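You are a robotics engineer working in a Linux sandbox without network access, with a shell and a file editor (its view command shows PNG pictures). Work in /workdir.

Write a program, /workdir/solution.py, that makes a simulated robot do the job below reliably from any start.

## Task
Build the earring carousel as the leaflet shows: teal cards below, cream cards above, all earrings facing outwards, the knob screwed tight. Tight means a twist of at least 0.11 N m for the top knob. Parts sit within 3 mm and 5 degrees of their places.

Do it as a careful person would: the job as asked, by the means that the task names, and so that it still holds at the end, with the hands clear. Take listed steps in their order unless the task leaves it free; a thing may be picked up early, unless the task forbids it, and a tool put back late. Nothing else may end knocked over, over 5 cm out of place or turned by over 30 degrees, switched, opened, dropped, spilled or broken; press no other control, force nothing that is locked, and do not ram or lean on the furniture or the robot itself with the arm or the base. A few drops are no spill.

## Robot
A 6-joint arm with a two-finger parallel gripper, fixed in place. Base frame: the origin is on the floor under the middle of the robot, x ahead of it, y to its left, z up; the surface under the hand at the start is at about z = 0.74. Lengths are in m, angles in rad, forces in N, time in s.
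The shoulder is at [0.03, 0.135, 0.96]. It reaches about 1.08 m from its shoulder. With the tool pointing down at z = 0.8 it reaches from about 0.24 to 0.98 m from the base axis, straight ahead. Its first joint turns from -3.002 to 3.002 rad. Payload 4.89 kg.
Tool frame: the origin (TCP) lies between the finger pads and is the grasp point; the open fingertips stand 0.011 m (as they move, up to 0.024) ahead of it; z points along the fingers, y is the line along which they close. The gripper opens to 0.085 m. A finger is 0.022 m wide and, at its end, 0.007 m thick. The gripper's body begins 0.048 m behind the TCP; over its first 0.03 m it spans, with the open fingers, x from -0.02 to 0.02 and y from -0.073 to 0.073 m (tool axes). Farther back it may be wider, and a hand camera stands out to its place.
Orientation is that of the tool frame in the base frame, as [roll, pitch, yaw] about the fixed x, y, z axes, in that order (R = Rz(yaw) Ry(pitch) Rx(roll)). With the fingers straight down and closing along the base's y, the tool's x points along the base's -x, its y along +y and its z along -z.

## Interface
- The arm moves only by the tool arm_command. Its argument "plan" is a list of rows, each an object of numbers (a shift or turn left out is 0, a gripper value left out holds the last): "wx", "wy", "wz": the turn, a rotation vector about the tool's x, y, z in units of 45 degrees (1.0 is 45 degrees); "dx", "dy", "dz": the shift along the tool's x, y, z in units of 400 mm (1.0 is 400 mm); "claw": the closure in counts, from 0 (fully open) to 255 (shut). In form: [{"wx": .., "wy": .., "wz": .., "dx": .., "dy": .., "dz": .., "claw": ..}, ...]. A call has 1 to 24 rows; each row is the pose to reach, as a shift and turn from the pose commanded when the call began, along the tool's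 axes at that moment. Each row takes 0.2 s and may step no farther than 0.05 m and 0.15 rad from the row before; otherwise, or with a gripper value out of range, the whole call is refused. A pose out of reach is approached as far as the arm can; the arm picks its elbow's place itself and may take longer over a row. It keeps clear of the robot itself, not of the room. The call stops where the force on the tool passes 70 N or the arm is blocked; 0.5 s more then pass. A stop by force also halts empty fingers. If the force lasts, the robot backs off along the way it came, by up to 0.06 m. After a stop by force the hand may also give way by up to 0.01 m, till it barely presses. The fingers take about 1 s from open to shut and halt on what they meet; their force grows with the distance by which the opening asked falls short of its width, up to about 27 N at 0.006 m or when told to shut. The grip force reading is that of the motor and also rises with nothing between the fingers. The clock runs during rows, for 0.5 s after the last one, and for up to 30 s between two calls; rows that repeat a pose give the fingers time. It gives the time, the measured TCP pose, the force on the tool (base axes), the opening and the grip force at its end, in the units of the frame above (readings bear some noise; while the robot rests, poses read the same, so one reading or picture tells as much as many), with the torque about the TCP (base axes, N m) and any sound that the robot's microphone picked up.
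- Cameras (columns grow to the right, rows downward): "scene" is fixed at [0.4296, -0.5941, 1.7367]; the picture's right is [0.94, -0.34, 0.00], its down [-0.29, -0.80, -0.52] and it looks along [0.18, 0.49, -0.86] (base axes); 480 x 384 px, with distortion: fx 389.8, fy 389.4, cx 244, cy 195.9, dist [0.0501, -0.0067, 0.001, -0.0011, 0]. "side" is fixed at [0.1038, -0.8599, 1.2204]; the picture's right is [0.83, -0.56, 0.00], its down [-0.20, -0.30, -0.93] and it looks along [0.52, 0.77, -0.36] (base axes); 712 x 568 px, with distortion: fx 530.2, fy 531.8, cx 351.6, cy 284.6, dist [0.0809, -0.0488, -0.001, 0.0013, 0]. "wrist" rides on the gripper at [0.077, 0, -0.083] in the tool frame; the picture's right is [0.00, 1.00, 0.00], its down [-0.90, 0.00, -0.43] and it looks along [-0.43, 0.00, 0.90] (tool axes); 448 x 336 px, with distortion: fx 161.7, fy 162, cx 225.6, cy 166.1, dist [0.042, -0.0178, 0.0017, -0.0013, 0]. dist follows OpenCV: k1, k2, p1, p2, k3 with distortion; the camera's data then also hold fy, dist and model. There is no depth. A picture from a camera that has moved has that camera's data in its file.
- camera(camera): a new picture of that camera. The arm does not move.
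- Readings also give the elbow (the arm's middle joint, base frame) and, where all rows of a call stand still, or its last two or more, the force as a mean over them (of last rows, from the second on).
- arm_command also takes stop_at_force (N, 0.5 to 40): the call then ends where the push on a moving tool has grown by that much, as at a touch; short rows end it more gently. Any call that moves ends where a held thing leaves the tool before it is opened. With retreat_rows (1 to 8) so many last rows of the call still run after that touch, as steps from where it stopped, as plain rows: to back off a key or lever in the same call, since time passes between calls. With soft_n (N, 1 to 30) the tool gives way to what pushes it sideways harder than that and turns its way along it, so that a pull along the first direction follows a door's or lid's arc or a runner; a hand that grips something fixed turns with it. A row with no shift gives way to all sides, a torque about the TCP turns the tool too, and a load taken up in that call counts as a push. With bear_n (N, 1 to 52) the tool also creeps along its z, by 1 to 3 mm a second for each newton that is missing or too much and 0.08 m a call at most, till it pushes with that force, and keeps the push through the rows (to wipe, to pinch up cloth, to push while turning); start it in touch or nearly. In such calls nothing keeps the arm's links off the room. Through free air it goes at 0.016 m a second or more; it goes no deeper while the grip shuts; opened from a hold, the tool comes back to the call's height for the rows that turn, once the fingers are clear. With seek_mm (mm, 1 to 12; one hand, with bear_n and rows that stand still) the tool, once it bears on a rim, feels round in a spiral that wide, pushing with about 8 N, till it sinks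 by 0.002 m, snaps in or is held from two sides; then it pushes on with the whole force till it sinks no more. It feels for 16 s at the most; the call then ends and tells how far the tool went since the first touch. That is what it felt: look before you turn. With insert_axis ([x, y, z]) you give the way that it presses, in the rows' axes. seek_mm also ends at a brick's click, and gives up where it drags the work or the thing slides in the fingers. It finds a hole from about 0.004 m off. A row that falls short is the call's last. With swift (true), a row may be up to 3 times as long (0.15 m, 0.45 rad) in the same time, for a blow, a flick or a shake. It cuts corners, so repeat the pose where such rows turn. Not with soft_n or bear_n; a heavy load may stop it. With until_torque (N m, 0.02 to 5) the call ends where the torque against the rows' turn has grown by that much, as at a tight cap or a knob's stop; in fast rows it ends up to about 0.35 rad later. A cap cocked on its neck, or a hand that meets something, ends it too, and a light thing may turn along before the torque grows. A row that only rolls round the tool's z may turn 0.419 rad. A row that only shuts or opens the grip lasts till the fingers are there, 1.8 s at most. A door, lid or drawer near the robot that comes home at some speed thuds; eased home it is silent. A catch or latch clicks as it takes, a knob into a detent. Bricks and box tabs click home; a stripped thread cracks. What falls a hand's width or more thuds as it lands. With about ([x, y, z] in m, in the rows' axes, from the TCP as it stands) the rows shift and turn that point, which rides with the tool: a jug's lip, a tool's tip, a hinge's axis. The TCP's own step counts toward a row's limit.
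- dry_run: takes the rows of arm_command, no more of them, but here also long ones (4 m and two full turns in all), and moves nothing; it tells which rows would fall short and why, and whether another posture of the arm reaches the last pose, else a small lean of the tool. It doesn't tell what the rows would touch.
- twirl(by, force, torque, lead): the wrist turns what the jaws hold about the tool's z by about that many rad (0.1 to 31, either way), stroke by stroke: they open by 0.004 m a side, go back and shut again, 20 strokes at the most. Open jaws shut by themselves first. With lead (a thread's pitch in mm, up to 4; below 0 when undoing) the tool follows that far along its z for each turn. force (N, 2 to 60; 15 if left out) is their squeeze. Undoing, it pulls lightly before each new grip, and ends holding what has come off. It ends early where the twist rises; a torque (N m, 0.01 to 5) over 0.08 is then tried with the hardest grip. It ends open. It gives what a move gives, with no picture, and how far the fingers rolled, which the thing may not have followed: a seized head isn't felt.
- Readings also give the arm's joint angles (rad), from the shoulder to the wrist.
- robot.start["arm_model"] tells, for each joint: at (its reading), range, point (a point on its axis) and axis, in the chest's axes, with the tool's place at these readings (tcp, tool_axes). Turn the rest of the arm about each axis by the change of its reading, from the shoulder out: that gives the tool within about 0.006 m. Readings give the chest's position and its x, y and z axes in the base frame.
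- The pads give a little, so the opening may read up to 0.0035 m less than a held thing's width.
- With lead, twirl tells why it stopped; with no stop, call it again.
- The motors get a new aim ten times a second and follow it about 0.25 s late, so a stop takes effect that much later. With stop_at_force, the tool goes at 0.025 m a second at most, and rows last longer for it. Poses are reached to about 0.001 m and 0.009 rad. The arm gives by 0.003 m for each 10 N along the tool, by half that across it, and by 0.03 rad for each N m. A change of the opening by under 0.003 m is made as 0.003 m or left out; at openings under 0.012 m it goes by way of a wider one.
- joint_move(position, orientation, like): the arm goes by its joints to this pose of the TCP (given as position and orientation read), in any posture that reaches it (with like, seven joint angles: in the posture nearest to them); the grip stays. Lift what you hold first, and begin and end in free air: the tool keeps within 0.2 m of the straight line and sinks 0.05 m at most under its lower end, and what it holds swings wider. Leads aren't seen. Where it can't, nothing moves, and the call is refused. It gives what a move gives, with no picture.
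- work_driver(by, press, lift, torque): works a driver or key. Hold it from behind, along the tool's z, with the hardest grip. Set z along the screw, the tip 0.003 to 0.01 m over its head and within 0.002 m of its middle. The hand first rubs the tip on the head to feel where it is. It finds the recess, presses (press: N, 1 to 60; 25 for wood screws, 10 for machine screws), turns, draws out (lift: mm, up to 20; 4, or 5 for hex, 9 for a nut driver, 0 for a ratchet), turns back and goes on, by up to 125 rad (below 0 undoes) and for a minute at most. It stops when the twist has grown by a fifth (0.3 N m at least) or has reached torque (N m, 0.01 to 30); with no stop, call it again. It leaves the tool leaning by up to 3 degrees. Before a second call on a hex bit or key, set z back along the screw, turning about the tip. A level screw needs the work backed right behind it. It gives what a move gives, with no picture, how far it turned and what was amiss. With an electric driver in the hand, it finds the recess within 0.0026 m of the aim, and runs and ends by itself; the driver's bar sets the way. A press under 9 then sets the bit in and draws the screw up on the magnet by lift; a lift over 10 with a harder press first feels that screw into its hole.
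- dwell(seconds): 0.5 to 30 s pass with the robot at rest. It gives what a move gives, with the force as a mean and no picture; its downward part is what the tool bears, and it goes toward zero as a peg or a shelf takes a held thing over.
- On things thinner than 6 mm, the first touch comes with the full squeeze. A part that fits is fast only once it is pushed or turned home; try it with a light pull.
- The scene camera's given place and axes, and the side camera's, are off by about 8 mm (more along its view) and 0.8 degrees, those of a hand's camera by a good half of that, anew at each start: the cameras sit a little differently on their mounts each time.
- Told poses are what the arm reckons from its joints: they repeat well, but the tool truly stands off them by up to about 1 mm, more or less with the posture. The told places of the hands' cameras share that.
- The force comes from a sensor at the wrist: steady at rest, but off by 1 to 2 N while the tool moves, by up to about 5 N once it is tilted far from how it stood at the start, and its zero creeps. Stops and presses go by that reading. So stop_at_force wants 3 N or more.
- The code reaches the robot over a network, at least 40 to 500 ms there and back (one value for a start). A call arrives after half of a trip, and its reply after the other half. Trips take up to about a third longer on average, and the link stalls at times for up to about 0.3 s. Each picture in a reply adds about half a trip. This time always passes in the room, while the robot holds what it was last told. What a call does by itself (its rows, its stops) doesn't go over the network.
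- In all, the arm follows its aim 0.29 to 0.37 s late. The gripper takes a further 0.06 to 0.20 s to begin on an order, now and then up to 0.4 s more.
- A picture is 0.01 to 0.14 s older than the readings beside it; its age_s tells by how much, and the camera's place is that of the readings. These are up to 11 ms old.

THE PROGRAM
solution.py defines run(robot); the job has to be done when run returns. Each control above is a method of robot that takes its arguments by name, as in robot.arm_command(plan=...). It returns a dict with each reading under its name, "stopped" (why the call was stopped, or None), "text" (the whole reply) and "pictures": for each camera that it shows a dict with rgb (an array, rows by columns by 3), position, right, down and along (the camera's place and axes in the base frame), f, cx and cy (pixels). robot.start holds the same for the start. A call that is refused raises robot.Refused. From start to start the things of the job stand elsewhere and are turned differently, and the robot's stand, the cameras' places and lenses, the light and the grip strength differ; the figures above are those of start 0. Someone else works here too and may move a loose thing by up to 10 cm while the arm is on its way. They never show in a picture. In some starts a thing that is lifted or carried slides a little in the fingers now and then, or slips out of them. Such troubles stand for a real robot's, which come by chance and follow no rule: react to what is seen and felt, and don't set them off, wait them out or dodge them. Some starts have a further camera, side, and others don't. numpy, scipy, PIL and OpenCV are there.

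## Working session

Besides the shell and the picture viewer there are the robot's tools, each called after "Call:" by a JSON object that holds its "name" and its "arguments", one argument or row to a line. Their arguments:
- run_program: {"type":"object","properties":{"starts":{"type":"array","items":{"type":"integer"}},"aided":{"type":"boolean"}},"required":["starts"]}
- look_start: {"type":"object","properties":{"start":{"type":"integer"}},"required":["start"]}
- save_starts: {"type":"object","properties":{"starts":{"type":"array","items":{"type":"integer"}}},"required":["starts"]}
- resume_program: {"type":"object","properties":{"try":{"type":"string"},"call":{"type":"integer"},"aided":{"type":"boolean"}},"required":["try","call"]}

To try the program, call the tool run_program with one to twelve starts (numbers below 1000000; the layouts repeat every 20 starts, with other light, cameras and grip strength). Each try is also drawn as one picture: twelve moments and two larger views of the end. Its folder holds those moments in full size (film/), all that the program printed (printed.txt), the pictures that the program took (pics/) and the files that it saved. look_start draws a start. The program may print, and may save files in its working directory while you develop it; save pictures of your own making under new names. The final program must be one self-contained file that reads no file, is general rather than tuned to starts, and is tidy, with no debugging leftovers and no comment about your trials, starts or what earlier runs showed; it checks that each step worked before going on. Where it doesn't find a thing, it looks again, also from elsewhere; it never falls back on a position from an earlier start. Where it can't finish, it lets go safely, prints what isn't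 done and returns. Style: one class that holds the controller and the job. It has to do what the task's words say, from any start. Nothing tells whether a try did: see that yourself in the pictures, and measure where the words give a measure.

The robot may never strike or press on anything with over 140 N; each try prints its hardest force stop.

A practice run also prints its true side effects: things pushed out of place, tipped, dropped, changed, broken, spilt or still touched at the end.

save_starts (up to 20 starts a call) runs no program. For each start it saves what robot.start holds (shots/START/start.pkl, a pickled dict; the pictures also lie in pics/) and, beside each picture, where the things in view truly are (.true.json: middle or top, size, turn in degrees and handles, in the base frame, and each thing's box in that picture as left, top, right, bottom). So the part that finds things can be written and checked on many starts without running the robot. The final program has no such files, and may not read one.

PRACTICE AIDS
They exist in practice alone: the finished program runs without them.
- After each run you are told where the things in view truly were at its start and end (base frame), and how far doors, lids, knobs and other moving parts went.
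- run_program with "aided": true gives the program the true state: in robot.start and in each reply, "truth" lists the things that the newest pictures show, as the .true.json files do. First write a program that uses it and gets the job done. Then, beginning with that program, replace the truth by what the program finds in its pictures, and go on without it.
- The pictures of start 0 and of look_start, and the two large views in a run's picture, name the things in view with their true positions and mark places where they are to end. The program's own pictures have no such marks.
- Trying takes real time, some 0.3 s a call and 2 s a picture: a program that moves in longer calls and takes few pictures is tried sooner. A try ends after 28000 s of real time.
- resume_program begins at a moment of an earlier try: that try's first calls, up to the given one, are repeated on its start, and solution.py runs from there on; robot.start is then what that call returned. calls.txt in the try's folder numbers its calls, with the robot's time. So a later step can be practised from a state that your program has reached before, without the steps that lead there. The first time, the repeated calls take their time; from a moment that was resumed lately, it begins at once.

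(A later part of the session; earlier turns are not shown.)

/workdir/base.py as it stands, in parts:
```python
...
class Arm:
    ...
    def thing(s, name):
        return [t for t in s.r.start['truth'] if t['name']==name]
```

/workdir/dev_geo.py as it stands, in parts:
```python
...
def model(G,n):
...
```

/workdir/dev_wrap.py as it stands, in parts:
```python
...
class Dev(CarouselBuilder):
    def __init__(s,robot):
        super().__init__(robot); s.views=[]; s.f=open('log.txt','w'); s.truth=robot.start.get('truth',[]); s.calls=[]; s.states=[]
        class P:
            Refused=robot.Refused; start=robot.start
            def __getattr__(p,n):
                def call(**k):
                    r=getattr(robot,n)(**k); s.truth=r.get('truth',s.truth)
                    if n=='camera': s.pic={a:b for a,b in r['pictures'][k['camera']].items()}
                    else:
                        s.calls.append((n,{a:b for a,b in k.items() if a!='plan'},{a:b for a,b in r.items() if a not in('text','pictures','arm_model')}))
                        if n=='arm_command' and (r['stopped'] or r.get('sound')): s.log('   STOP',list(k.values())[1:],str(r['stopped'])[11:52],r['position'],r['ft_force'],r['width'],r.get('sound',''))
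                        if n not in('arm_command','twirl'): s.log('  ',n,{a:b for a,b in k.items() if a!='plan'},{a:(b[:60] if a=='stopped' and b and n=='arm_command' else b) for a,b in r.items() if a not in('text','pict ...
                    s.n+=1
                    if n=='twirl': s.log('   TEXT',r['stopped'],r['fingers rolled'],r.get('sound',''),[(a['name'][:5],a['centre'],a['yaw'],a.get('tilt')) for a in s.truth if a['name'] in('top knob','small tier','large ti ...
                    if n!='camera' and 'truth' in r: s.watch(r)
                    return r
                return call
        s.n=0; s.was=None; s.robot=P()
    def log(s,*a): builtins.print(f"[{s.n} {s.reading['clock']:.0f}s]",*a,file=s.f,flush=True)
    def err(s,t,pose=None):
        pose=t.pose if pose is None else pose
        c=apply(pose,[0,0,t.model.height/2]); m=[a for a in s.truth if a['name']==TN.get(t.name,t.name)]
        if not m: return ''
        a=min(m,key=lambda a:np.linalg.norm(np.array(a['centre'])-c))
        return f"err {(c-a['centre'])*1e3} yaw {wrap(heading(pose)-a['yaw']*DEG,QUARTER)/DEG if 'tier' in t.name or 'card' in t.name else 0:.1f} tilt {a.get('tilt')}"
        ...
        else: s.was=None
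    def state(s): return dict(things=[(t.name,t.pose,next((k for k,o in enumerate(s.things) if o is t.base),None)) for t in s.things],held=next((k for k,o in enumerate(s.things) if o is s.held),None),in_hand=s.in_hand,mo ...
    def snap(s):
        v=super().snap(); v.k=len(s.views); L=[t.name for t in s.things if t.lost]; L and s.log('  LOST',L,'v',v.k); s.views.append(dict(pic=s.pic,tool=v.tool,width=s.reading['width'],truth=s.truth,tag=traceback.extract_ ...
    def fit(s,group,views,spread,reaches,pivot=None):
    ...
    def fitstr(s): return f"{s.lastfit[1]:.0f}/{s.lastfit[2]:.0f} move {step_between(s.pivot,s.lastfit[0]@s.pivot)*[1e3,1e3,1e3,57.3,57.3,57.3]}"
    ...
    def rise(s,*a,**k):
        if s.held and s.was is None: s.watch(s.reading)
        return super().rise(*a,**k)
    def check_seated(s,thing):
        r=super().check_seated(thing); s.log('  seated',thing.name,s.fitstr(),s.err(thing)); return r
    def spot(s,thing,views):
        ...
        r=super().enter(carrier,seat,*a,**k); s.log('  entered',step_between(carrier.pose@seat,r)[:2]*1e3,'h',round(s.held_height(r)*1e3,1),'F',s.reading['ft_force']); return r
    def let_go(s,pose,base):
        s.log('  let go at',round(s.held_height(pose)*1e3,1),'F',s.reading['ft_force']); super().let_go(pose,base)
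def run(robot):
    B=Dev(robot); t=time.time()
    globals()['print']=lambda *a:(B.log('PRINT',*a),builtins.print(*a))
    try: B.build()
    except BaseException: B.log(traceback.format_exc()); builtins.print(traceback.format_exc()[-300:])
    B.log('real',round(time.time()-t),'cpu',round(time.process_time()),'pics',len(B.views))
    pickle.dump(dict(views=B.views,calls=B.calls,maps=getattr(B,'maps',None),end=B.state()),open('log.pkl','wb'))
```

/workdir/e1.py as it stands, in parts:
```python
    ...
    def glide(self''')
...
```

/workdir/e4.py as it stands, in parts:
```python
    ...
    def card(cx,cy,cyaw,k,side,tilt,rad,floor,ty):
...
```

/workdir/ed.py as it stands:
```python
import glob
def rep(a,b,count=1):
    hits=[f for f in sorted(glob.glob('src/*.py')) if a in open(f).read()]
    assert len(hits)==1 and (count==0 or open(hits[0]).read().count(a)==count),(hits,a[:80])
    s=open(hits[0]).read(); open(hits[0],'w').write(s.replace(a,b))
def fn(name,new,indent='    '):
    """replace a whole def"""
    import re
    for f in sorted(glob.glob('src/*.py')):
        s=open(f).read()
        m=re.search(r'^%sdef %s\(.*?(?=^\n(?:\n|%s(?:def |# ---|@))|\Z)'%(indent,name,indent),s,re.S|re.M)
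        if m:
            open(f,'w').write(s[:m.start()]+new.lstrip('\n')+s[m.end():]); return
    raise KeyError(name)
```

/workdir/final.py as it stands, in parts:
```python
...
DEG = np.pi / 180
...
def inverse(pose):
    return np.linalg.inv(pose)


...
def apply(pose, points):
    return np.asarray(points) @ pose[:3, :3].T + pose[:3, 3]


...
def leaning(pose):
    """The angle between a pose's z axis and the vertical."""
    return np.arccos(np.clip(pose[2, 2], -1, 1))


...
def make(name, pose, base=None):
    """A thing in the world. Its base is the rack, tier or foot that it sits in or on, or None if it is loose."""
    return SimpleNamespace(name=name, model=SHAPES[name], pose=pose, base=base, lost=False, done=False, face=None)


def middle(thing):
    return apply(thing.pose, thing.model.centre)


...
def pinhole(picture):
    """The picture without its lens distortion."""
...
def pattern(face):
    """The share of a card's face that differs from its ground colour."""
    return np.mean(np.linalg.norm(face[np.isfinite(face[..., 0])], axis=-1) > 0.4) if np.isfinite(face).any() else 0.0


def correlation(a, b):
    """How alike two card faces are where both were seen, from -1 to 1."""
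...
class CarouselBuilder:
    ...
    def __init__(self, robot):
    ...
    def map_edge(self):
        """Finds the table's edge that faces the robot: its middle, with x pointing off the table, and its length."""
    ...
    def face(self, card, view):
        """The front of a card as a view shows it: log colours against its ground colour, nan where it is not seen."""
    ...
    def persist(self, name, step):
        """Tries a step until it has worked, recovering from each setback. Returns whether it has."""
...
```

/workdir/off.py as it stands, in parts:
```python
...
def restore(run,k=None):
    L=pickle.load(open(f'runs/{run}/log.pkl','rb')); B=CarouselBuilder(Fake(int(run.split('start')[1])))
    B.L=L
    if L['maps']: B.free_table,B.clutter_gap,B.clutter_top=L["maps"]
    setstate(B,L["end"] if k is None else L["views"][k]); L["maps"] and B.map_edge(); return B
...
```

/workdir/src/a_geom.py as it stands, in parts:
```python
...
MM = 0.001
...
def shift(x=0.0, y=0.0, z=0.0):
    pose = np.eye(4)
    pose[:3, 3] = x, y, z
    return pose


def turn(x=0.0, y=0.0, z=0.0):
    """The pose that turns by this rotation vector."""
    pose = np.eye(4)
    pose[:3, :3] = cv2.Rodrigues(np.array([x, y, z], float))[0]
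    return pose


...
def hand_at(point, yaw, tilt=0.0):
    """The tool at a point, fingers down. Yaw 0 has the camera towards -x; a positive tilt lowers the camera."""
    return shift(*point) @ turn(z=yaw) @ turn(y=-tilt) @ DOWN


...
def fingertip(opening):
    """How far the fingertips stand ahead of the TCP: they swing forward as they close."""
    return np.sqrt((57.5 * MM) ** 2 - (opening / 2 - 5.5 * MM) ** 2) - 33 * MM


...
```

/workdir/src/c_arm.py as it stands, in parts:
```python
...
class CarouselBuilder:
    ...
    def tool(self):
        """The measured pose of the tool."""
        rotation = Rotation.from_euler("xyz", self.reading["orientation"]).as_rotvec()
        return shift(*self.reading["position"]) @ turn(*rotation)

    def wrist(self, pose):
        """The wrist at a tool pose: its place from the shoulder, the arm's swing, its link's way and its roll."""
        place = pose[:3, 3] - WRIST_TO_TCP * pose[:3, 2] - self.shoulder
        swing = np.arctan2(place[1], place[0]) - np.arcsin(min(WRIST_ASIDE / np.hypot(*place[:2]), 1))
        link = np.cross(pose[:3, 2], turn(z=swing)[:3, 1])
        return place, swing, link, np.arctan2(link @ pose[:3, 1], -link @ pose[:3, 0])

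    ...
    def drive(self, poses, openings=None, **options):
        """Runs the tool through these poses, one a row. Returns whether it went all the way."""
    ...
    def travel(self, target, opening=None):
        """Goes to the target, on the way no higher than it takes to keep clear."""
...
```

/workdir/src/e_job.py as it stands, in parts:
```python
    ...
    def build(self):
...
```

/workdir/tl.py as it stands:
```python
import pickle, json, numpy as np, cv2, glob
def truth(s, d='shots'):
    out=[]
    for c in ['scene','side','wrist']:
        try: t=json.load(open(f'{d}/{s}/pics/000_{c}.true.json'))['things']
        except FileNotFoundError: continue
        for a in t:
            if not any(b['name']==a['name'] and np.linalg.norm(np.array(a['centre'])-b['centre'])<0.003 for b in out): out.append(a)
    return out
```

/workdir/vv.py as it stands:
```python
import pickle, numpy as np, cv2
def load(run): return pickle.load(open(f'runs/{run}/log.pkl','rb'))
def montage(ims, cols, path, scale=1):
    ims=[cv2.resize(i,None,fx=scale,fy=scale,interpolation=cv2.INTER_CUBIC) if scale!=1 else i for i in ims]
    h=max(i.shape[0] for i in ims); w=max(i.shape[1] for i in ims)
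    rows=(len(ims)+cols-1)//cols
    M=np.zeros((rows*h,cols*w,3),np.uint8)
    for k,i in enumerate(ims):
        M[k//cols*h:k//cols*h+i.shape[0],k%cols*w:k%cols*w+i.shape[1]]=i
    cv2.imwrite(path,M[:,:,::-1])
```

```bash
        """Picks a thing up for one of a carrier's seats and returns that seat. Where no grip serves, moves it first."""
        for _ in range(5):
            self.find_lost()
            goals, card = [carrier.pose @ seat for seat in seats], "card" in thing.name
            for leeway in 0.0, 30 * MM:
                if card or leaning(thing.pose) < 3 * DEG:
                    _, grip, index = self.choose_grip(thing, goals, liking, leeway)
                    if grip is not None:
                        self.pick(thing, grip)
                        return seats[index]
                if self.move_card(thing, leeway) if card else self.move_part(thing, leeway):
                    break
            else:
                if not (card and thing.base is None and self.slide_card(thing, goals, liking)):
                    break
        raise RuntimeError(f"there is no clear way to take the {thing.name}")

    def recover(self):
        """Empties the hand and brings it into free air after a setback."""
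        thing = self.held
        if thing and self.gripping(thing):
            foot = self.named("foot")
            threaded = apart(self.aim @ self.in_hand, foot.pose) < 15 * MM
            self.rise(max(SLOT_DEPTH, threaded * (foot.model.height + HOVER - self.held_height(foot.pose))), 8 * MM)
            if "card" in thing.name:
                self.lay_flat()
            else:
                self.set_down(shift(*self.free_spots(thing)[0]) @ turn(z=heading(self.aim @ self.in_hand)))
                thing.lost = True
        else:
            if thing:
                self.held, thing.pose, thing.lost = None, self.aim @ self.in_hand, True
            self.set_opening(min(self.reading["width"] + SPARE, FULL_OPENING))
            self.rise(HOVER)

    # -------------------------------------------------------------------------------------------- the job

    def check_seated(self, thing):
        """Looks at a part that should be in its place. If it is not seen there, it counts as lost."""
        views = []
        for _ in range(3):
            views.append(self.look_at([thing], 0.2 + 0.8 * thing.model.radius, views))
            self.measure(self.bearer(thing), views[-1:])
            if "tier" in thing.name:
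                self.measure(thing, views[-1:], LOOSE * [0.03, 0.03, 0, 0, 0, 1])
            spread = SLACK if "card" in thing.name else [0.3 * MM, 0.3 * MM, 5 * MM, 0, 0, 0]
            motion, confirmed, expected = self.fit([thing], views[-1:], spread, (6, 3, 2, 2))
            off = step_between(thing.pose, motion @ thing.pose)
            if confirmed > 0.4 * expected + 4 and np.linalg.norm(off[:3]) < 3 * MM and np.linalg.norm(off[3:]) < 5 * DEG:
                return views[-1]
        thing.lost = True
        raise RuntimeError(f"the {thing.name} is not seen in its place")

    def stack(self, name):
        """Threads a part onto the rod and lowers it all the way. The tiers' pockets are set parallel."""
        self.find_lost()
        thing, foot = self.named(name), self.named("foot")
        yaws = YAWS
        if name == "small tier":
            yaws = heading(self.named("large tier").pose) - heading(foot.pose) + QUARTER * np.arange(4)
        seats = [shift(z=SEAT_HEIGHT[name]) @ turn(z=yaw) for yaw in yaws]
        off = min((step_between(foot.pose @ seat, thing.pose) for seat in seats), key=lambda step: abs(step[5]))
        if thing.base is foot and abs(off[2]) < 2 * MM and (name != "small tier" or abs(off[5]) < 2 * DEG):
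            thing.pose = foot.pose @ shift(z=SEAT_HEIGHT[name]) @ turn(z=heading(thing.pose) - heading(foot.pose))
        else:
            seat = self.fetch(thing, foot, seats, lambda tilt: 0.5 * abs(tilt - 5 * DEG))
            goal = self.enter(foot, seat, foot.model.height - SEAT_HEIGHT[name], STUD_LENGTH + 4 * MM, ROUND_OFFSETS, 8)
            for _ in range(3):
                self.glide(self.holding_at(goal, -1 * MM), 10 * MM, stop_at_force=10)
                if self.held_height(goal) < 2.5 * MM:
                    break
            self.let_go(foot.pose @ seat, foot)
        self.check_seated(thing)

    def screw_knob(self):
        """Sets the knob on the stud and turns it tight."""
        def straight(tilt):
            return np.inf if tilt else 0.0

        self.find_lost()
        knob, foot = self.named("knob"), self.named("foot")
        seats = [shift(z=SEAT_HEIGHT["knob"]) @ turn(z=yaw) for yaw in YAWS]
        if knob.base is foot and leaning(knob.pose) < 3 * DEG:
            self.grasp(knob, self.choose_grip(knob, [knob.pose], straight)[1])
        else:
            self.enter(foot, self.fetch(knob, foot, seats, straight), foot.model.height - SEAT_HEIGHT["knob"], 4 * MM,
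                       ROUND_OFFSETS, 4)
        self.held, knob.pose, knob.base = None, foot.pose @ seats[0], foot
        stops = 0
        for _ in range(8):
            self.reading = self.robot.twirl(by=25, force=15, torque=TIGHT, lead=1.0)
            self.aim, self.opening = self.tool(), self.reading["width"]
            stops += "torque asked" in (self.reading["stopped"] or "")
            if stops == 2:
                break
        else:
            knob.lost = True
            raise RuntimeError("the knob does not get tight")
        self.rise(HOVER)
        self.check_seated(knob)

    def read_card(self, card):
        """Looks at the front of a card in a slot. Returns whether it stands on its feet rather than on its head."""
        sides = []
        for card.pose in card.pose, card.pose @ turn(z=np.pi):
            face = self.face(card, self.check_seated(card))
            sides.append((pattern(face), card.pose, face))
            if pattern(face) > 0.15:
                break
        _, card.pose, face = max(sides, key=lambda side: side[0])
        return correlation(face, card.face) > correlation(face[::-1], card.face)

    def hang_card(self, colour, tier_name):
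        """Moves one card of a colour into a free pocket of a tier, earrings outwards."""
        def hanging():
            return card.base is tier and card.pose[:2, 0] @ (card.pose - tier.pose)[:2, 3] > 0

        self.find_lost()
        tier = self.named(tier_name)
        cards = [thing for thing in self.things if thing.name == f"{colour} card" and not thing.done]
        if not cards:
            raise RuntimeError(f"no {colour} card is left")
        card = max(cards, key=lambda card: (card.base is None or card.base.name != "rack", np.hypot(*card.pose[:2, 3])))
        for _ in range(4):
            if card.base and not self.read_card(card):
                self.pick(card, self.choose_grip(card, [card.pose], abs, 30 * MM)[1])
                self.lay_flat()
            elif hanging():
                card.done = True
                return
            self.slot_in(tier, self.fetch(card, tier, self.free_seats(tier, card), lambda tilt: abs(tilt - 30 * DEG) / 2))
        raise RuntimeError(f"the {colour} card does not hang right")

    def build(self):
        steps = [("finding the parts", self.survey),
                 ("the ring", lambda: self.stack("ring")),
                 ("the large tier", lambda: self.stack("large tier")),
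                 *[(f"teal card {k + 1}", lambda: self.hang_card("teal", "large tier")) for k in range(4)],
                 ("the spacer", lambda: self.stack("spacer")),
                 ("the small tier", lambda: self.stack("small tier")),
                 ("the knob", self.screw_knob),
                 *[(f"cream card {k + 1}", lambda: self.hang_card("cream", "small tier")) for k in range(4)]]
        while steps and self.persist(*steps[0]):
            steps.pop(0)
        self.persist("clearing the hand", self.recover)
        print("Not done: " + ", ".join(name for name, _ in steps) if steps else "The carousel is built.")

    def persist(self, name, step):
        """Tries a step until it has worked, recovering from each setback. Returns whether it has."""
        for attempt in range(ATTEMPTS):
            try:
                if attempt:
                    self.recover()
                step()
                return True
            except (RuntimeError, self.robot.Refused) as trouble:
                print(f"Setback at {name}: {trouble}.")
        return False


def run(robot):
    CarouselBuilder(robot).build()
E
python3 - <<'E'
from ed import *
rep("YAWS = np.arange","WIDE_TILTS = np.array([0, 25, -25, 45, -45, 60, -60, 70, -70]) * DEG\nYAWS = np.arange")
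rep("ATTEMPTS = 5\n","ATTEMPTS = 8\nPRESS, PRESS_OPENING = 5.0, 16 * MM\nOVERHANG, RUN_UP = 24 * MM, 55 * MM\n")
rep('''    def displace(self''','''    def bearer(self, thing):
        """What stands on the table under a thing; the thing itself if it is loose."""
        return self.bearer(thing.base) if thing.base else thing

    def displace(self''')
rep('''            error = step_between(self.aim, self.tool())
''','''            if "bear_n" in options:
                self.aim = shift(z=self.tool()[2, 3] - self.aim[2, 3]) @ self.aim
            error = step_between(self.aim, self.tool())
''')
E
sh mk.sh; wc -l final.py
```

```text
1791 final.py
```

```bash
cd /workdir && python3 - <<'E'
from ed import *
rep('''        return correlation(face, card.face) > correlation(face[::-1], card.face)
''','''        if correlation(face[::-1], card.face) > max(correlation(face, card.face) + 0.1, 0.3):
            return False
        card.face = face if card.base.name == "rack" else card.face
        return True
''')
s=open('dev_wrap.py').read()
s=s.replace('''        super().__init__(robot); s.views=[]''','''        s.st=None; s.skip=0; s.rng=np.random.default_rng(int(abs(robot.start['position'][0])*1e4)+EXP.get('seed',0)); s.cut=None; s.dropped={}
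        if EXP.get('states'):
            s.st=st=min(EXP['states'],key=lambda e:np.linalg.norm(np.subtract(e['at'],robot.start['position'])))
            super().__init__(SimpleNamespace(start={**st['start'],**{k:v for k,v in robot.start.items() if k not in('pictures','arm_model','chest position')}}))
            s.things=[make(n,p,b) for n,p,b in st['things']]
            for k,t in enumerate(s.things):
                t.base=None if t.base is None else s.things[t.base]; t.face=np.full((24*32,3),np.nan)
                t.done=bool(t.base) and 'tier' in t.base.name
                if 'extra' in st: t.lost,t.done,t.face=st['extra'][k]
            s.held=None if st['held'] is None else s.things[st['held']]; s.in_hand=st['in_hand']; s.mount=st['mount']; s.table=st['table']
            if st['resume']: s.aim=st['aim']; s.opening=st['opening']
            s.maps=st['maps']; s.free_table,s.clutter_gap,s.clutter_top=s.maps; s.map_edge(); s.skip=st['skip']
            v=pinhole(st['start']['pictures']['wrist']); v.usable=v.valid; s.last_view=v
        else: super().__init__(robot)
        s.views=[]''')
s=s.replace('''                    r=getattr(robot,n)(**k); s.truth''','''                    if n=='arm_command' and s.cut is not None:
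                        cut,s.cut=s.cut,None; plan=k['plan']; j=int(cut*len(plan)); plan=(plan+plan[-1:]*2)[:min(j+3,24)]
                        plan=[dict(r,claw=round(255*(1-(s.held.model.width+0.012)/0.085))) if i>=j else r for i,r in enumerate(plan)]
                        s.log('   INJECT',s.held.name,'row',j,'of',len(k['plan'])); robot.arm_command(plan=plan); s.n+=1
                        r=dict(robot.arm_command(plan=[dict(claw=255)]*3)); r['stopped']='stopped in row 0: the held thing left the tool'
                    else: r=getattr(robot,n)(**k)
                    s.truth''')
s=s.replace("gains=s.gains,","gains=s.gains,extra=[(t.lost,t.done,t.face) for t in s.things],step=getattr(s,'step',0),edge=s.edge,")
s=s.replace('''    def let_go(s,pose,base):''','''    def persist(s,name,step):
        s.step=getattr(s,'step',-1)+1
        if s.step<s.skip or s.step>=s.skip+EXP.get('steps',99): return True
        s.log('STEP',s.step,name); r=super().persist(name,step)
        if not r and EXP.get('go on') and s.step:
            for t in s.things:
                if t.lost or 'card' in t.name and not t.base: t.lost=False; t.done=True
            return True
        return r
    def hover_over(s,carrier,seat,height):
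        p=EXP.get('drops',{}).get('card' if 'card' in s.held.name else s.held.name,0)
        if not s.dropped.get(s.step) and s.rng.random()<p: s.cut=s.rng.uniform(*EXP.get('when',(0,1)))
        s.dropped[s.step]=True
        return super().hover_over(carrier,seat,height)
    def pstr(s,t): return f"at {(middle(t)-[0,0,s.table])*1e3} lean {leaning(t.pose)/DEG:.0f} x_up {t.pose[2,0]:.2f} top {np.arctan2(*t.pose[1::-1,2])/DEG:.0f} base {t.base and t.base.name} {s.err(t)}"
    def search(s,thing,views):
        t=time.process_time(); r=super().search(thing,views); s.log('  search',thing.name,[v.k for v in views],round(r,2),s.pstr(thing),'cpu',round(time.process_time()-t,1)); return r
    def locate(s,thing):
        super().locate(thing); s.log('  LOCATED',thing.name,s.pstr(thing))
    def read_card(s,card):
        r=super().read_card(card); s.log('  read',r,'pattern',round(pattern(card.face),2)); return r
    def drag(s,card,poses,spots):
        r=super().drag(card,poses,spots); s.log('  DRAG',r,len(poses),s.pstr(card)); return r
    def measure_edge(s,near,views):
        super().measure_edge(near,views); s.log('  edge',s.fitstr(),apply(s.edge,[0,apply(inverse(s.edge),near[:3,3])[1],0])*1e3)
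    def let_go(s,pose,base):''')
s=s.replace("s.log('  LOST',L,'v',v.k)","L!=getattr(s,'L0',0) and s.log('  LOST',L,'v',v.k); s.L0=L")
s=s.replace("s.log('  seated',thing.name,s.fitstr(),s.err(thing)); return r","s.log('  seated',thing.name,s.fitstr(),s.err(thing)); return r")
s=s.replace("if n=='arm_command' and (r['stopped'] or r.get('sound'))","if n=='arm_command' and (r['stopped'] or r.get('sound') or 'bear_n' in k)")
open('dev_wrap.py','w').write(s)
E
cat > mk.sh <<'E'
cat src/*.py > final.py; python3 mkexp.py "$@"; python3 -m py_compile solution.py; python3 -m pyflakes final.py 2>/dev/null
E
cat > mkexp.py <<'E'
# usage: mk.sh "dict(drops={'card':1},steps=2)" run:view:skip[:s]   (":s" = from scratch, not resumed)
import sys,pickle,zlib,base64,numpy as np
exp=eval(sys.argv[1]) if len(sys.argv)>1 else {}
states=[]
for a in sys.argv[2:]:
    p=a.split(':'); L=pickle.load(open(f'runs/{p[0]}/log.pkl','rb')); V=L['views']
    n=int(p[0].split('start')[1])
    st0=pickle.load(open(f'shots/{n if n<20 else n%20}/start.pkl','rb'))
    scratch=len(p)>3
    k=int(p[1]) if p[1] else next(k for k,v in enumerate(V) if v['tag'] in('pick','grasp'))
    e={a:b for a,b in V[k].items() if a not in('pic','truth')}
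    e['start']={'pictures':{'wrist':st0['pictures']['wrist']},'arm_model':st0['arm_model'],'chest position':st0['chest position']}
    e['maps']=tuple(m if m.dtype==bool else m.astype(np.float16).astype(np.float32) for m in L['maps']); e['resume']=not scratch
    e['at']=st0['position'] if scratch else e['tool'][:3,3]; e['skip']=int(p[2]) if p[2] else e['step']
    print(a,'view',k,'call',e['n'],'skip',e['skip']); states.append(e)
exp['states']=states
open('solution.py','w').write(open('final.py').read()+'\nimport pickle,zlib,base64\nEXP=pickle.loads(zlib.decompress(base64.b64decode(%r)))\n'%base64.b64encode(zlib.compress(pickle.dumps(exp)))+open('dev_wrap.py').read())
E
grep -n "PICK teal" -B3 runs/016_start10/log.txt | head -5 | cut -c1-150
```

```text
53-[62 164s]   seated large tier 237/237 move [0.  0.  0.2 0.  0.  0. ] err [ 0.5  0.6 -0.3] yaw -0.5 tilt 0
54-[64 168s]   measure rack v [23] True 48/48 move [-0.  -0.2  0.   0.   0.  -0. ] err [-0.3  0.4  0.2] yaw 0.0 tilt 0
55-[64 168s]   measure teal card v [23] True 45/45 move [ 0.1  0.1 -0.2  0.1  0.5 -0.1] err [ 0.8  0.3 -0.5] yaw 0.1 tilt 1
56:[64 168s] PICK teal card tilt 40 gyaw -90.0 roll -1.0 span 0.72 gaps [20. 18. 20. 20. 20. 20.]
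--
```

```bash
cd /workdir && sh mk.sh "dict(drops={'card':1},when=(0.3,0.7),steps=2)" 016_start10:22:3
```

```text
016_start10:22:3 view 22 call 62 skip 3
```

Call:
{"name": "resume_program", "arguments": {
  "try": "016_start10",
  "call": 62,
  "aided": true
}}

```text
start 10: the program ran to its end; ended at 461 s after 126 calls; force stops 0; side effects: none; picture: runs/017_start10/film.png
truly, at the start (base frame, m): carousel foot middle [0.607, 0.173, 0.842], turned -102.0 degrees; bearing ring middle [0.756, 0.241, 0.745], turned 83.0 degrees; spacer tube middle [0.913, 0.557, 0.767], turned -125.0 degrees; large tier middle [0.487, 0.422, 0.76], turned -96.0 degrees; earring card middle [0.736, 0.631, 0.782], turned -90.0 degrees; earring card middle [0.736, 0.427, 0.782], turned -90.0 degrees; earring card middle [0.773, 0.076, 0.782], turned -84.0 degrees; earring card middle [0.78, 0.009, 0.782], turned -84.0 degrees; small tier middle [0.64, -0.018, 0.775], turned -117.0 degrees; earring card middle [0.736, 0.563, 0.782], turned -90.0 degrees; earring card middle [0.737, 0.359, 0.782], turned -90.0 degrees; earring card middle [0.766, 0.144, 0.782], turned -84.0 degrees; earring card middle [0.793, -0.127, 0.782], turned -84.0 degrees; top knob middle [0.52, -0.115, 0.749], turned -161.0 degrees; card rack middle [0.782, 0.009, 0.751], turned -84.0 degrees; earring card middle [0.786, -0.059, 0.782], turned -84.0 degrees
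truly, at the end (base frame, m): carousel foot middle [0.607, 0.173, 0.842], turned -102.0 degrees; bearing ring middle [0.607, 0.173, 0.761], turned 82.0 degrees; spacer tube middle [0.913, 0.557, 0.767], turned -125.0 degrees; large tier middle [0.606, 0.172, 0.786], turned -109.0 degrees; earring card middle [0.237, 0.544, 0.742], turned -92.0 degrees; earring card middle [0.736, 0.427, 0.782], turned -90.0 degrees; earring card middle [0.773, 0.076, 0.782], turned -84.0 degrees; earring card middle [0.78, 0.009, 0.782], turned -84.0 degrees; small tier middle [0.64, -0.018, 0.775], turned -117.0 degrees; earring card middle [0.736, 0.563, 0.782], turned -90.0 degrees; earring card middle [0.737, 0.359, 0.782], turned -90.0 degrees; earring card middle [0.766, 0.144, 0.782], turned -84.0 degrees; earring card middle [0.793, -0.127, 0.782], turned -84.0 degrees; top knob middle [0.52, -0.115, 0.749], turned -161.0 degrees
Setback at teal card 1: the arm stopped in row 0: the held thing left the tool.
Setback at teal card 1: there is no clear way to take the teal card.
Setback at teal card 1: the arm did not get where it was sent.
Setback at teal card 1: row 24 steps farther than a row can; nothing moved.
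Setback at teal card 1: row 24 steps farther than a row can; nothing moved.
Setback at teal card 1: row 23 steps farther than a row can; nothing moved.
Setback at teal card 1: row 22 steps farther than a row can; nothing moved.
Setback at teal card 1: row 22 steps farther than a row can; nothing moved.
Not done: teal card 1, teal card 2, teal card 3, teal card 4, the spacer, the small tier, the knob, cream card 1, cream card 2, cream card 3, cream card 4
```

```bash
cd /workdir; cut -c1-230 runs/017_start10/log.txt | head -70
```

```text
[0 164s] STEP 3 teal card 1
[2 168s]   measure rack v [0] True 55/55 move [-0.1  0.1  0.   0.   0.  -0.1] err [-0.1  0.2  0.2] yaw 0.0 tilt 0
[2 168s]   seated teal card 39/39 move [ 0.1  0.1 -0.3  0.1  1.1 -0.2] err [ 1.4  0.2 -0.3] yaw 0.2 tilt 1
[2 168s]   read True pattern 0.38
[2 168s] PICK teal card tilt 40 gyaw -90.0 roll -1.0 span 0.72 gaps [20.  18.3 20.  20.  20.  20. ]
[4 173s]   measure rack v [1] True 53/53 move [0.7 0.8 0.  0.  0.  0.1] err [-0.8 -0.7  0.2] yaw 0.0 tilt 0
[8 180s]   picked w 0.002 err [ 0.4 -0.6 -0.7] yaw 0.3 tilt 0
[8 180s]   ENTER roll -1.4 gaps [20.  13.6 20.  20.  20.  20. ] held err [ 0.4 -0.6 -0.7] yaw 0.3 tilt 0
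[8 180s]    INJECT teal card row 7 of 20
[9 180s]    STOP [] row 0: the held thing left the tool [0.5678, 0.4156, 0.8699] [0.3, -0.2, 1.7] 0.0 
[10 180s]    SLIDE teal card world [ 12.7 101.4 -82.4] tilt 0.0 -> 90.0 at [0.581, 0.525, 0.742] after 6.5 w 0.0
[10 184s] PRINT Setback at teal card 1: the arm stopped in row 0: the held thing left the tool.
[14 190s]   LOST ['teal card'] v 2
[14 190s]   search teal card [2] 0.88 at [582.1 527.6   1. ] lean 90 x_up 1.00 top -8 base None err [ 1.1  2.6 -1.3] yaw 15.1 tilt 90 cpu 0.7
[16 194s]   search teal card [2, 3] 0.93 at [580.8 526.    1. ] lean 90 x_up 1.00 top -9 base None err [-0.2  1.  -1.3] yaw 8.5 tilt 90 cpu 1.4
[16 194s]   LOCATED teal card at [580.8 526.    1. ] lean 90 x_up -1.00 top 171 base None err [-0.2  1.  -1.3] yaw -22.1 tilt 90
[17 214s]    STOP [3] row 9: the force on the tool changed by a [0.5928, 0.5246, 0.7682] [-0.6, -1.3, 0.8] 0.0165 
[18 216s]    STOP [5.0]  [0.3647, 0.5226, 0.7681] [1.8, -1.2, 5.5] 0.0165 
[19 222s]    STOP [5.0]  [0.2974, 0.5441, 0.7682] [0.2, -0.3, 5.1] 0.0165 
[21 226s]   DRAG True 34 at [285. 544.   1.] lean 90 x_up -1.00 top -180 base None err [-33.    3.   -1.3] yaw -12.6 tilt 90
[23 229s]   measure teal card v [4] False 24/80 move [-0.   3.6  0.1  9.6 -0.  -0. ] err [-33.    3.   -1.3] yaw -12.6 tilt 90
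[25 232s]   search teal card [5] 0.9 at [318.7 542.1   1. ] lean 90 x_up 1.00 top -10 base None err [ 0.7  1.1 -1.3] yaw -9.3 tilt 90 cpu 0.8
[27 236s]   search teal card [5, 6] 0.89 at [317.3 540.5   1. ] lean 90 x_up 1.00 top -10 base None err [-0.7 -0.5 -1.3] yaw -38.5 tilt 90 cpu 1.4
[27 236s]   LOCATED teal card at [317.3 540.5   1. ] lean 90 x_up -1.00 top 170 base None err [-0.7 -0.5 -1.3] yaw -14.8 tilt 90
[28 247s]    STOP [3] row 8: the force on the tool changed by a [0.3296, 0.5383, 0.7683] [-0.3, -1.0, 0.6] 0.0165 
[29 249s]    STOP [5.0]  [0.2976, 0.5442, 0.7681] [-0.2, -0.3, 4.2] 0.0158 
[31 253s]   DRAG True 8 at [285. 544.   1.] lean 90 x_up -1.00 top -180 base None err [-3.  -0.  -1.3] yaw -6.7 tilt 90
[33 256s]   measure teal card v [7] True 80/80 move [ 0.   4.9 -2.2  7.8  0.   0. ] err [-0.5 -0.2 -1.3] yaw -14.5 tilt 90
[33 256s]   edge 40/95 move [-0.1  0.  -0.   0.   0.  -0.1] [220.1 544.2 739.7]
[34 259s]    STOP [3] row 8: the force on the tool changed by a [0.2996, 0.5423, 0.7683] [-0.2, -1.6, 0.3] 0.0158 
[35 261s]    STOP [5.0]  [0.2419, 0.5441, 0.7681] [-0.9, -2.0, 4.6] 0.0158 
[37 266s]   DRAG True 10 at [230.1 544.    1. ] lean 90 x_up -1.00 top 180 base None err [-14.9  -0.   -1.3] yaw -10.8 tilt 90
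[39 268s]   measure teal card v [8] False 37/80 move [0.  1.7 0.  3.3 0.  0. ] err [-14.9  -0.   -1.3] yaw -10.8 tilt 90
[41 271s]   LOST ['teal card'] v 9
[41 271s]   search teal card [9] 0.9 at [245.8 544.6   1. ] lean 90 x_up 1.00 top -3 base None err [ 0.8  0.6 -1.3] yaw 38.4 tilt 90 cpu 0.6
[43 275s]   search teal card [9, 10] 0.94 at [245.1 543.4   1. ] lean 90 x_up 1.00 top -4 base None err [ 0.1 -0.6 -1.3] yaw 3.3 tilt 90 cpu 1.8
[43 275s]   LOCATED teal card at [245.1 543.4   1. ] lean 90 x_up -1.00 top 176 base None err [ 0.1 -0.6 -1.3] yaw -15.3 tilt 90
[44 286s]    STOP [3] row 8: the force on the tool changed by a [0.257, 0.5426, 0.7683] [-0.6, -0.5, 1.0] 0.0165 
[45 288s]    STOP [5.0]  [0.2973, 0.5444, 0.768] [-2.7, -1.4, 4.1] 0.0165 
[47 293s]   DRAG True 8 at [285.1 543.9   1. ] lean 90 x_up -1.00 top 180 base None err [ 2.1 -1.1 -1.3] yaw -13.7 tilt 90
[49 295s]   measure teal card v [11] True 80/80 move [ 0.   0.3  2.3  1.9  0.  -0. ] err [-0.2 -0.3 -1.3] yaw -15.6 tilt 90
[49 295s]   edge 40/96 move [-0.3 -0.  -0.   0.   0.   0. ] [220.5 544.  739.7]
[50 298s]    STOP [3] row 9: the force on the tool changed by a [0.2951, 0.5447, 0.7684] [-0.1, -1.1, 1.0] 0.0165 
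[51 300s]    STOP [5.0]  [0.2423, 0.5445, 0.7681] [0.4, -1.7, 4.9] 0.0165 
[53 305s]   DRAG True 9 at [230.5 544.    1. ] lean 90 x_up -1.00 top 180 base None err [-6.5 -1.  -1.3] yaw -14.7 tilt 90
[55 307s]   measure teal card v [12] True 80/80 move [ 0.   0.3 -6.6  1.   0.  -0. ] err [ 0.1 -0.7 -1.3] yaw -15.7 tilt 90
[55 307s]   edge 0/106 move [ 0.  0. -0.  0.  0. -0.] [220.5 544.  739.7]
[56 317s]    STOP [3] row 8: the force on the tool changed by a [0.249, 0.544, 0.7684] [-1.0, -1.4, -0.2] 0.0165 
[57 319s]    STOP [5.0]  [0.298, 0.5443, 0.7679] [-2.6, -0.8, 4.1] 0.0165 
[59 323s]   DRAG True 8 at [285.5 543.9   1. ] lean 90 x_up -1.00 top 180 base None err [ 2.5 -2.1 -1.3] yaw -15.7 tilt 90
[61 326s]   measure teal card v [13] True 80/80 move [ 0.  -1.8  3.1 -0.3 -0.   0. ] err [-0.7 -0.5 -1.3] yaw -15.3 tilt 90
[61 326s]   edge 40/95 move [ 0.2  0.  -0.   0.   0.  -0.1] [220.2 544.1 739.7]
[62 328s]    STOP [3] row 8: the force on the tool changed by a [0.2946, 0.5456, 0.7681] [-0.2, -0.7, 0.6] 0.0158 
[63 331s]    STOP [5.0]  [0.242, 0.5442, 0.7683] [-0.6, -1.0, 5.1] 0.0158 
[65 335s]   DRAG True 9 at [230.2 544.    1. ] lean 90 x_up -1.00 top 180 base None err [-7.8  1.  -1.3] yaw -13.8 tilt 90
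[67 338s]   measure teal card v [14] True 80/80 move [ 0.   1.8 -7.4  1.5  0.  -0. ] err [-0.3  0.  -1.3] yaw -15.2 tilt 90
[67 338s]   edge 0/106 move [ 1.3  0.  -0.   0.   0.   0. ] [220.2 544.  739.7]
[68 346s]    STOP [3] row 8: the force on the tool changed by a [0.2495, 0.5431, 0.7684] [-0.4, -1.0, 0.9] 0.0158 
[69 348s]    STOP [5.0]  [0.2976, 0.5441, 0.768] [-1.1, -0.6, 5.0] 0.0158 
[71 353s]   DRAG True 8 at [285.2 543.8   1. ] lean 90 x_up -1.00 top 180 base None err [ 1.2 -1.2 -1.3] yaw -14.8 tilt 90
[73 355s]   measure teal card v [15] True 79/79 move [ 0.  -0.6  1.3  0.5  0.  -0. ] err [-0.1 -0.3 -1.3] yaw -15.2 tilt 90
[73 355s]   edge 40/96 move [-0.2  0.  -0.   0.   0.   0.1] [220.4 543.8 739.7]
[74 358s]    STOP [3] row 9: the force on the tool changed by a [0.2967, 0.5449, 0.7681] [-1.9, -0.4, 0.6] 0.0155 
[75 360s]    STOP [5.0]  [0.2426, 0.5447, 0.7682] [0.2, -1.9, 5.2] 0.0155 
[77 365s]   DRAG True 9 at [230.4 544.    1. ] lean 90 x_up -1.00 top 180 base None err [-6.6  1.  -1.3] yaw -13.7 tilt 90
[79 367s]   measure teal card v [16] True 80/80 move [ 0.   2.4 -6.3  1.4  0.  -0. ] err [-0.3 -0.6 -1.3] yaw -15.0 tilt 90
[79 367s]   edge 0/105 move [ 1.9  0.  -0.   0.   0.  -0.1] [220.4 544.  739.7]
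[79 367s] PRINT Setback at teal card 1: there is no clear way to take the teal card.
[82 377s]    STOP [3] row 8: the force on the tool changed by a [0.2492, 0.542, 0.7682] [-0.5, -0.8, 0.7] 0.0155 
[83 380s]    STOP [5.0]  [0.2975, 0.5441, 0.7682] [-1.5, -0.6, 2.7] 0.0155 
```

View /workdir/runs/017_start10/film.png

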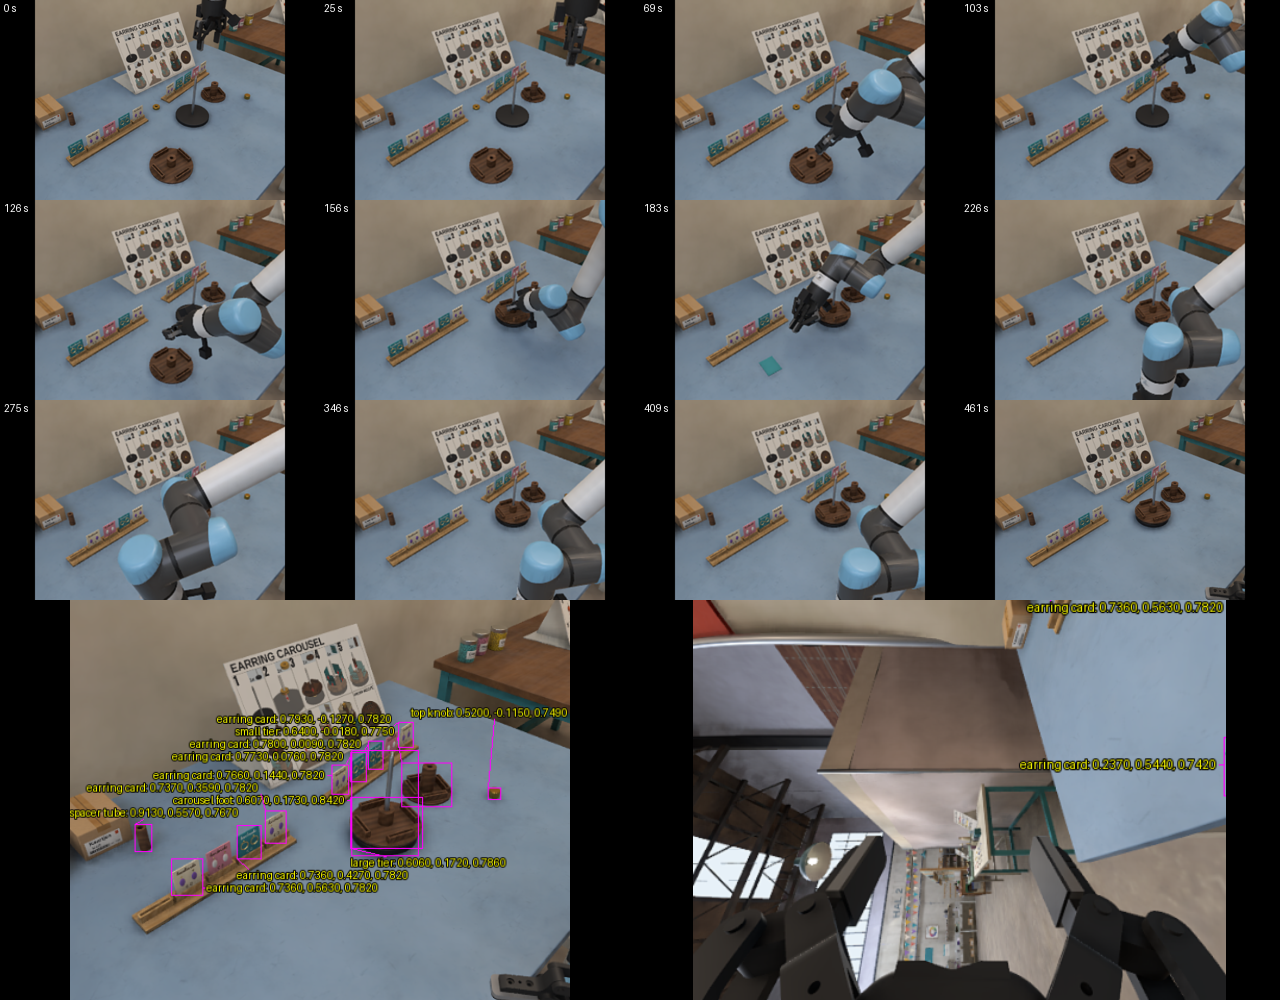

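```bash
cd /workdir && cut -c1-230 runs/017_start10/log.txt | tail -32; cat > t9.py <<'E'
exec(open('off.py').read())
B=restore('017_start10'); L=B.L
for n,k,r in L['calls'][-22:]:
    T=shift(*r['position'])@turn(*Rotation.from_euler('xyz',r['orientation']).as_rotvec())
    print(r['clock'],r['position'],T[:3,2],np.array(r['joint angles']),B.wrist(T)[1],B.wrist(T)[3],r.get('out of reach, approached as far as the arm can'))
E
python3 t9.py | tail -16
```

```text
[87 387s]   measure teal card v [17] True 80/80 move [ 0.  -0.3  5.4  1.1  0.  -0. ] err [-1.  -0.2 -1.3] yaw -15.8 tilt 90
[87 387s]   edge 40/95 move [-0.1  0.  -0.   0.   0.   0. ] [220.5 544.  739.7]
[88 389s]    STOP [3] row 9: the force on the tool changed by a [0.2923, 0.5449, 0.7679] [-0.5, -0.6, 0.5] 0.0165 
[89 392s]    STOP [5.0]  [0.2427, 0.5445, 0.7682] [-0.9, -1.2, 5.8] 0.0165 
[91 396s]   DRAG True 8 at [230.5 544.    1. ] lean 90 x_up -1.00 top 180 base None err [-7.5  1.  -1.3] yaw -14.6 tilt 90
[93 398s]   measure teal card v [18] True 80/80 move [ 0.   2.4 -7.1  1.5  0.  -0. ] err [-0.4 -0.5 -1.3] yaw -16.1 tilt 90
[93 398s]   edge 0/105 move [ 5.8  0.  -0.   0.   0.   1.6] [220.5 544.  739.7]
[94 406s]    STOP [3] row 8: the force on the tool changed by a [0.2497, 0.542, 0.7684] [-0.9, -1.4, 1.2] 0.0155 
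[95 409s]    STOP [5.0]  [0.2978, 0.544, 0.7683] [-1.7, -1.4, 3.0] 0.0155 
[97 413s]   DRAG True 8 at [285.5 543.9   1. ] lean 90 x_up -1.00 top 180 base None err [ 2.5 -2.1 -1.3] yaw -13.6 tilt 90
[99 416s]   measure teal card v [19] True 80/80 move [ 0.  -0.2  3.5  1.8  0.  -0. ] err [-1.  -0.8 -1.3] yaw -15.4 tilt 90
[99 416s]   edge 40/95 move [ 0.1 -0.  -0.   0.   0.  -0. ] [220.4 544.  739.7]
[100 418s]    STOP [3] row 9: the force on the tool changed by a [0.2941, 0.5448, 0.7683] [-0.8, -0.8, 1.1] 0.0158 
[101 421s]    STOP [5.0]  [0.2426, 0.5443, 0.7682] [0.9, -2.2, 4.5] 0.0158 
[103 425s]   DRAG True 9 at [230.4 544.    1. ] lean 90 x_up -1.00 top 180 base None err [-6.6 -0.  -1.3] yaw -13.7 tilt 90
[105 428s]   measure teal card v [20] True 80/80 move [ 0.   1.5 -5.7  2.2  0.  -0. ] err [-0.9 -0.2 -1.3] yaw -15.9 tilt 90
[105 428s]   edge 0/106 move [ 0.  0. -0.  0.  0.  0.] [220.4 544.  739.7]
[105 428s] PICK teal card tilt 0 gyaw -90.0 roll -1.6 span 0.49 gaps [20.  20.  20.  20.   4.3 20. ]
[109 437s] PRINT Setback at teal card 1: the arm did not get where it was sent.
[111 440s] PICK teal card tilt 0 gyaw 90.0 roll -1.6 span 0.74 gaps [20.  20.  20.  20.   4.3 20. ]
[111 440s] PRINT Setback at teal card 1: row 24 steps farther than a row can; nothing moved.
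[113 445s] PICK teal card tilt 0 gyaw 90.0 roll -1.6 span 0.74 gaps [20.  20.  20.  20.   4.3 20. ]
[113 445s] PRINT Setback at teal card 1: row 24 steps farther than a row can; nothing moved.
[115 450s] PICK teal card tilt 0 gyaw 90.0 roll -1.6 span 0.74 gaps [20.  20.  20.  20.   4.3 20. ]
[115 450s] PRINT Setback at teal card 1: row 23 steps farther than a row can; nothing moved.
[117 454s] PICK teal card tilt 0 gyaw 90.0 roll -1.6 span 0.74 gaps [20.  20.  20.  20.   4.3 20. ]
[117 454s] PRINT Setback at teal card 1: row 22 steps farther than a row can; nothing moved.
[119 458s] PICK teal card tilt 0 gyaw 90.0 roll -1.6 span 0.74 gaps [20.  20.  20.  20.   4.3 20. ]
[119 458s] PRINT Setback at teal card 1: row 22 steps farther than a row can; nothing moved.
[119 458s] STEP 4 clearing the hand
[121 461s] PRINT Not done: teal card 1, teal card 2, teal card 3, teal card 4, the spacer, the small tier, the knob, cream card 1, cream card 2, cream card 3, cream card 4
[121 461s] real 360 cpu 83 pics 21
433.8 [0.1506, 0.5402, 0.7519] [ 0.8   0.6  -0.03] [ 1.49  1.36  0.    1.87  4.76  2.41 -1.54] 1.5068655136685398 -1.5358692899478272 None
434.7 [0.1504, 0.5407, 0.7505] [ 0.8   0.6  -0.03] [ 1.49  1.36  0.    1.87  4.76  2.41 -1.54] 1.5074635730451842 -1.5358270730662913 row 1 (row 1: joint 4 at its end (1 is at the shoulder); short by 0.01 m and 0.035 rad)
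435.6 [0.1578, 0.5413, 0.7504] [ 0.8   0.6  -0.03] [ 1.47  1.36  0.    1.87  4.76  2.39 -1.54] 1.4884830134205245 -1.5371392005151763 None
437.4 [0.1764, 0.542, 0.7505] [ 0.8   0.6  -0.04] [ 1.42  1.36  0.    1.89  4.76  2.34 -1.53] 1.4399645048154597 -1.5322549163814216 row 5 (row 5: joint 4 at its end (1 is at the shoulder); short by 0.006 m and 0.017 rad)
439.1 [0.1763, 0.542, 0.7505] [ 0.8   0.6  -0.04] [ 1.42  1.36  0.    1.89  4.76  2.34 -1.53] 1.4402238485669825 -1.5322349390999657 None
440.4 [0.1762, 0.5419, 0.7899] [ 0.8   0.6  -0.04] [ 1.42  1.26  0.    1.96  4.73  2.34 -1.53] 1.4404139147578874 -1.5302040207110965 None
444.0 [0.1763, 0.542, 0.7899] [ 0.8   0.6  -0.04] [ 1.42  1.26  0.    1.96  4.74  2.34 -1.53] 1.4402238485669825 -1.5322349390999657 None
445.3 [0.176, 0.5423, 0.8305] [ 0.8   0.6  -0.04] [ 1.42  1.16  0.    2.02  4.69  2.34 -1.53] 1.4410680623251189 -1.5301509344382718 None
448.3 [0.176, 0.5423, 0.8303] [ 0.8   0.6  -0.04] [ 1.42  1.16  0.    2.02  4.7   2.34 -1.53] 1.4411033195837495 -1.5321671155528274 None
449.6 [0.176, 0.5421, 0.8705] [ 0.8   0.6  -0.04] [ 1.42  1.05  0.    2.08  4.64  2.34 -1.53] 1.4410356921903034 -1.5321723351508145 None
452.6 [0.176, 0.5421, 0.8703] [ 0.8   0.6  -0.04] [ 1.42  1.05  0.    2.08  4.64  2.34 -1.53] 1.4410356921903034 -1.5321723351508145 None
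453.9 [0.176, 0.5421, 0.9101] [ 0.8   0.6  -0.04] [ 1.42  0.94  0.    2.12  4.58  2.34 -1.53] 1.4410004182166378 -1.5301564272309989 None
456.3 [0.176, 0.5422, 0.9101] [ 0.8   0.6  -0.04] [ 1.42  0.94  0.    2.12  4.58  2.34 -1.53] 1.4410695148409496 -1.5321697247497685 None
457.6 [0.1763, 0.5424, 0.9505] [ 0.8   0.6  -0.04] [ 1.42  0.83  0.    2.15  4.5   2.34 -1.53] 1.440324703466863 -1.5302112550860525 None
459.9 [0.1763, 0.5425, 0.9503] [ 0.8   0.6  -0.04] [ 1.42  0.83  0.    2.15  4.5   2.34 -1.53] 1.440393906335518 -1.532221833862966 None
461.2 [0.1764, 0.5427, 0.9902] [ 0.8   0.6  -0.04] [ 1.42  0.72  0.    2.18  4.41  2.34 -1.53] 1.4402029420658038 -1.5322365499170367 None
```

```bash
cd /workdir && python3 - <<'E'
s=open('dev_wrap.py').read()
s=s.replace("    try: B.build()\n","    try: exec(EXP.get('code','B.build()'),{**globals(),'B':B})\n")
i=s.index("    def measure_edge"); j=s.index("    def let_go")
s=s[:i]+s[j:]
open('dev_wrap.py','w').write(s)
open('x1.txt','w').write('''
card=next(t for t in B.things if t.lost); card.lost=False
def tc(): return np.array(min((a for a in B.truth if a['name']=='earring card'),key=lambda a:a['centre'][2])['centre'])
d=np.array([-0.1,0,0])
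for step,force,op in [(5,5,16),(10,5,16),(20,5,16),(35,5,16),(20,2.5,16),(20,10,16),(20,5,0),(20,5,30),(20,16,16),(10,2,16)]:
    c=tc(); P=hand_at([c[0],c[1],B.table+0.002+fingertip(op*MM)],0.0)
    B.travel(shift(z=0.015)@P,op*MM+1e-5); B.glide(shift(z=-4*MM)@P,3*MM,stop_at_force=3)
    B.drive([B.aim]*3,bear_n=force); c0=tc(); t0=B.tool()[:3,3]; k=B.reading['clock']
    B.glide(shift(*d)@B.aim,step*MM+1e-4,bear_n=force); c1=tc(); t1=B.tool()[:3,3]; k=B.reading['clock']-k
    B.rise(0.015); c2=tc()
    B.log('RES',step,force,op,'press',(c0-c)*1e3,'tool',(t1-t0)*1e3,'card',(c1-c0)*1e3,'rise',(c2-c1)*1e3,round(k,1)); d=-d
''')
E
sh mk.sh "dict(code=open('x1.txt').read())" 017_start10:3:3
```

```text
017_start10:3:3 view 3 call 16 skip 3
```

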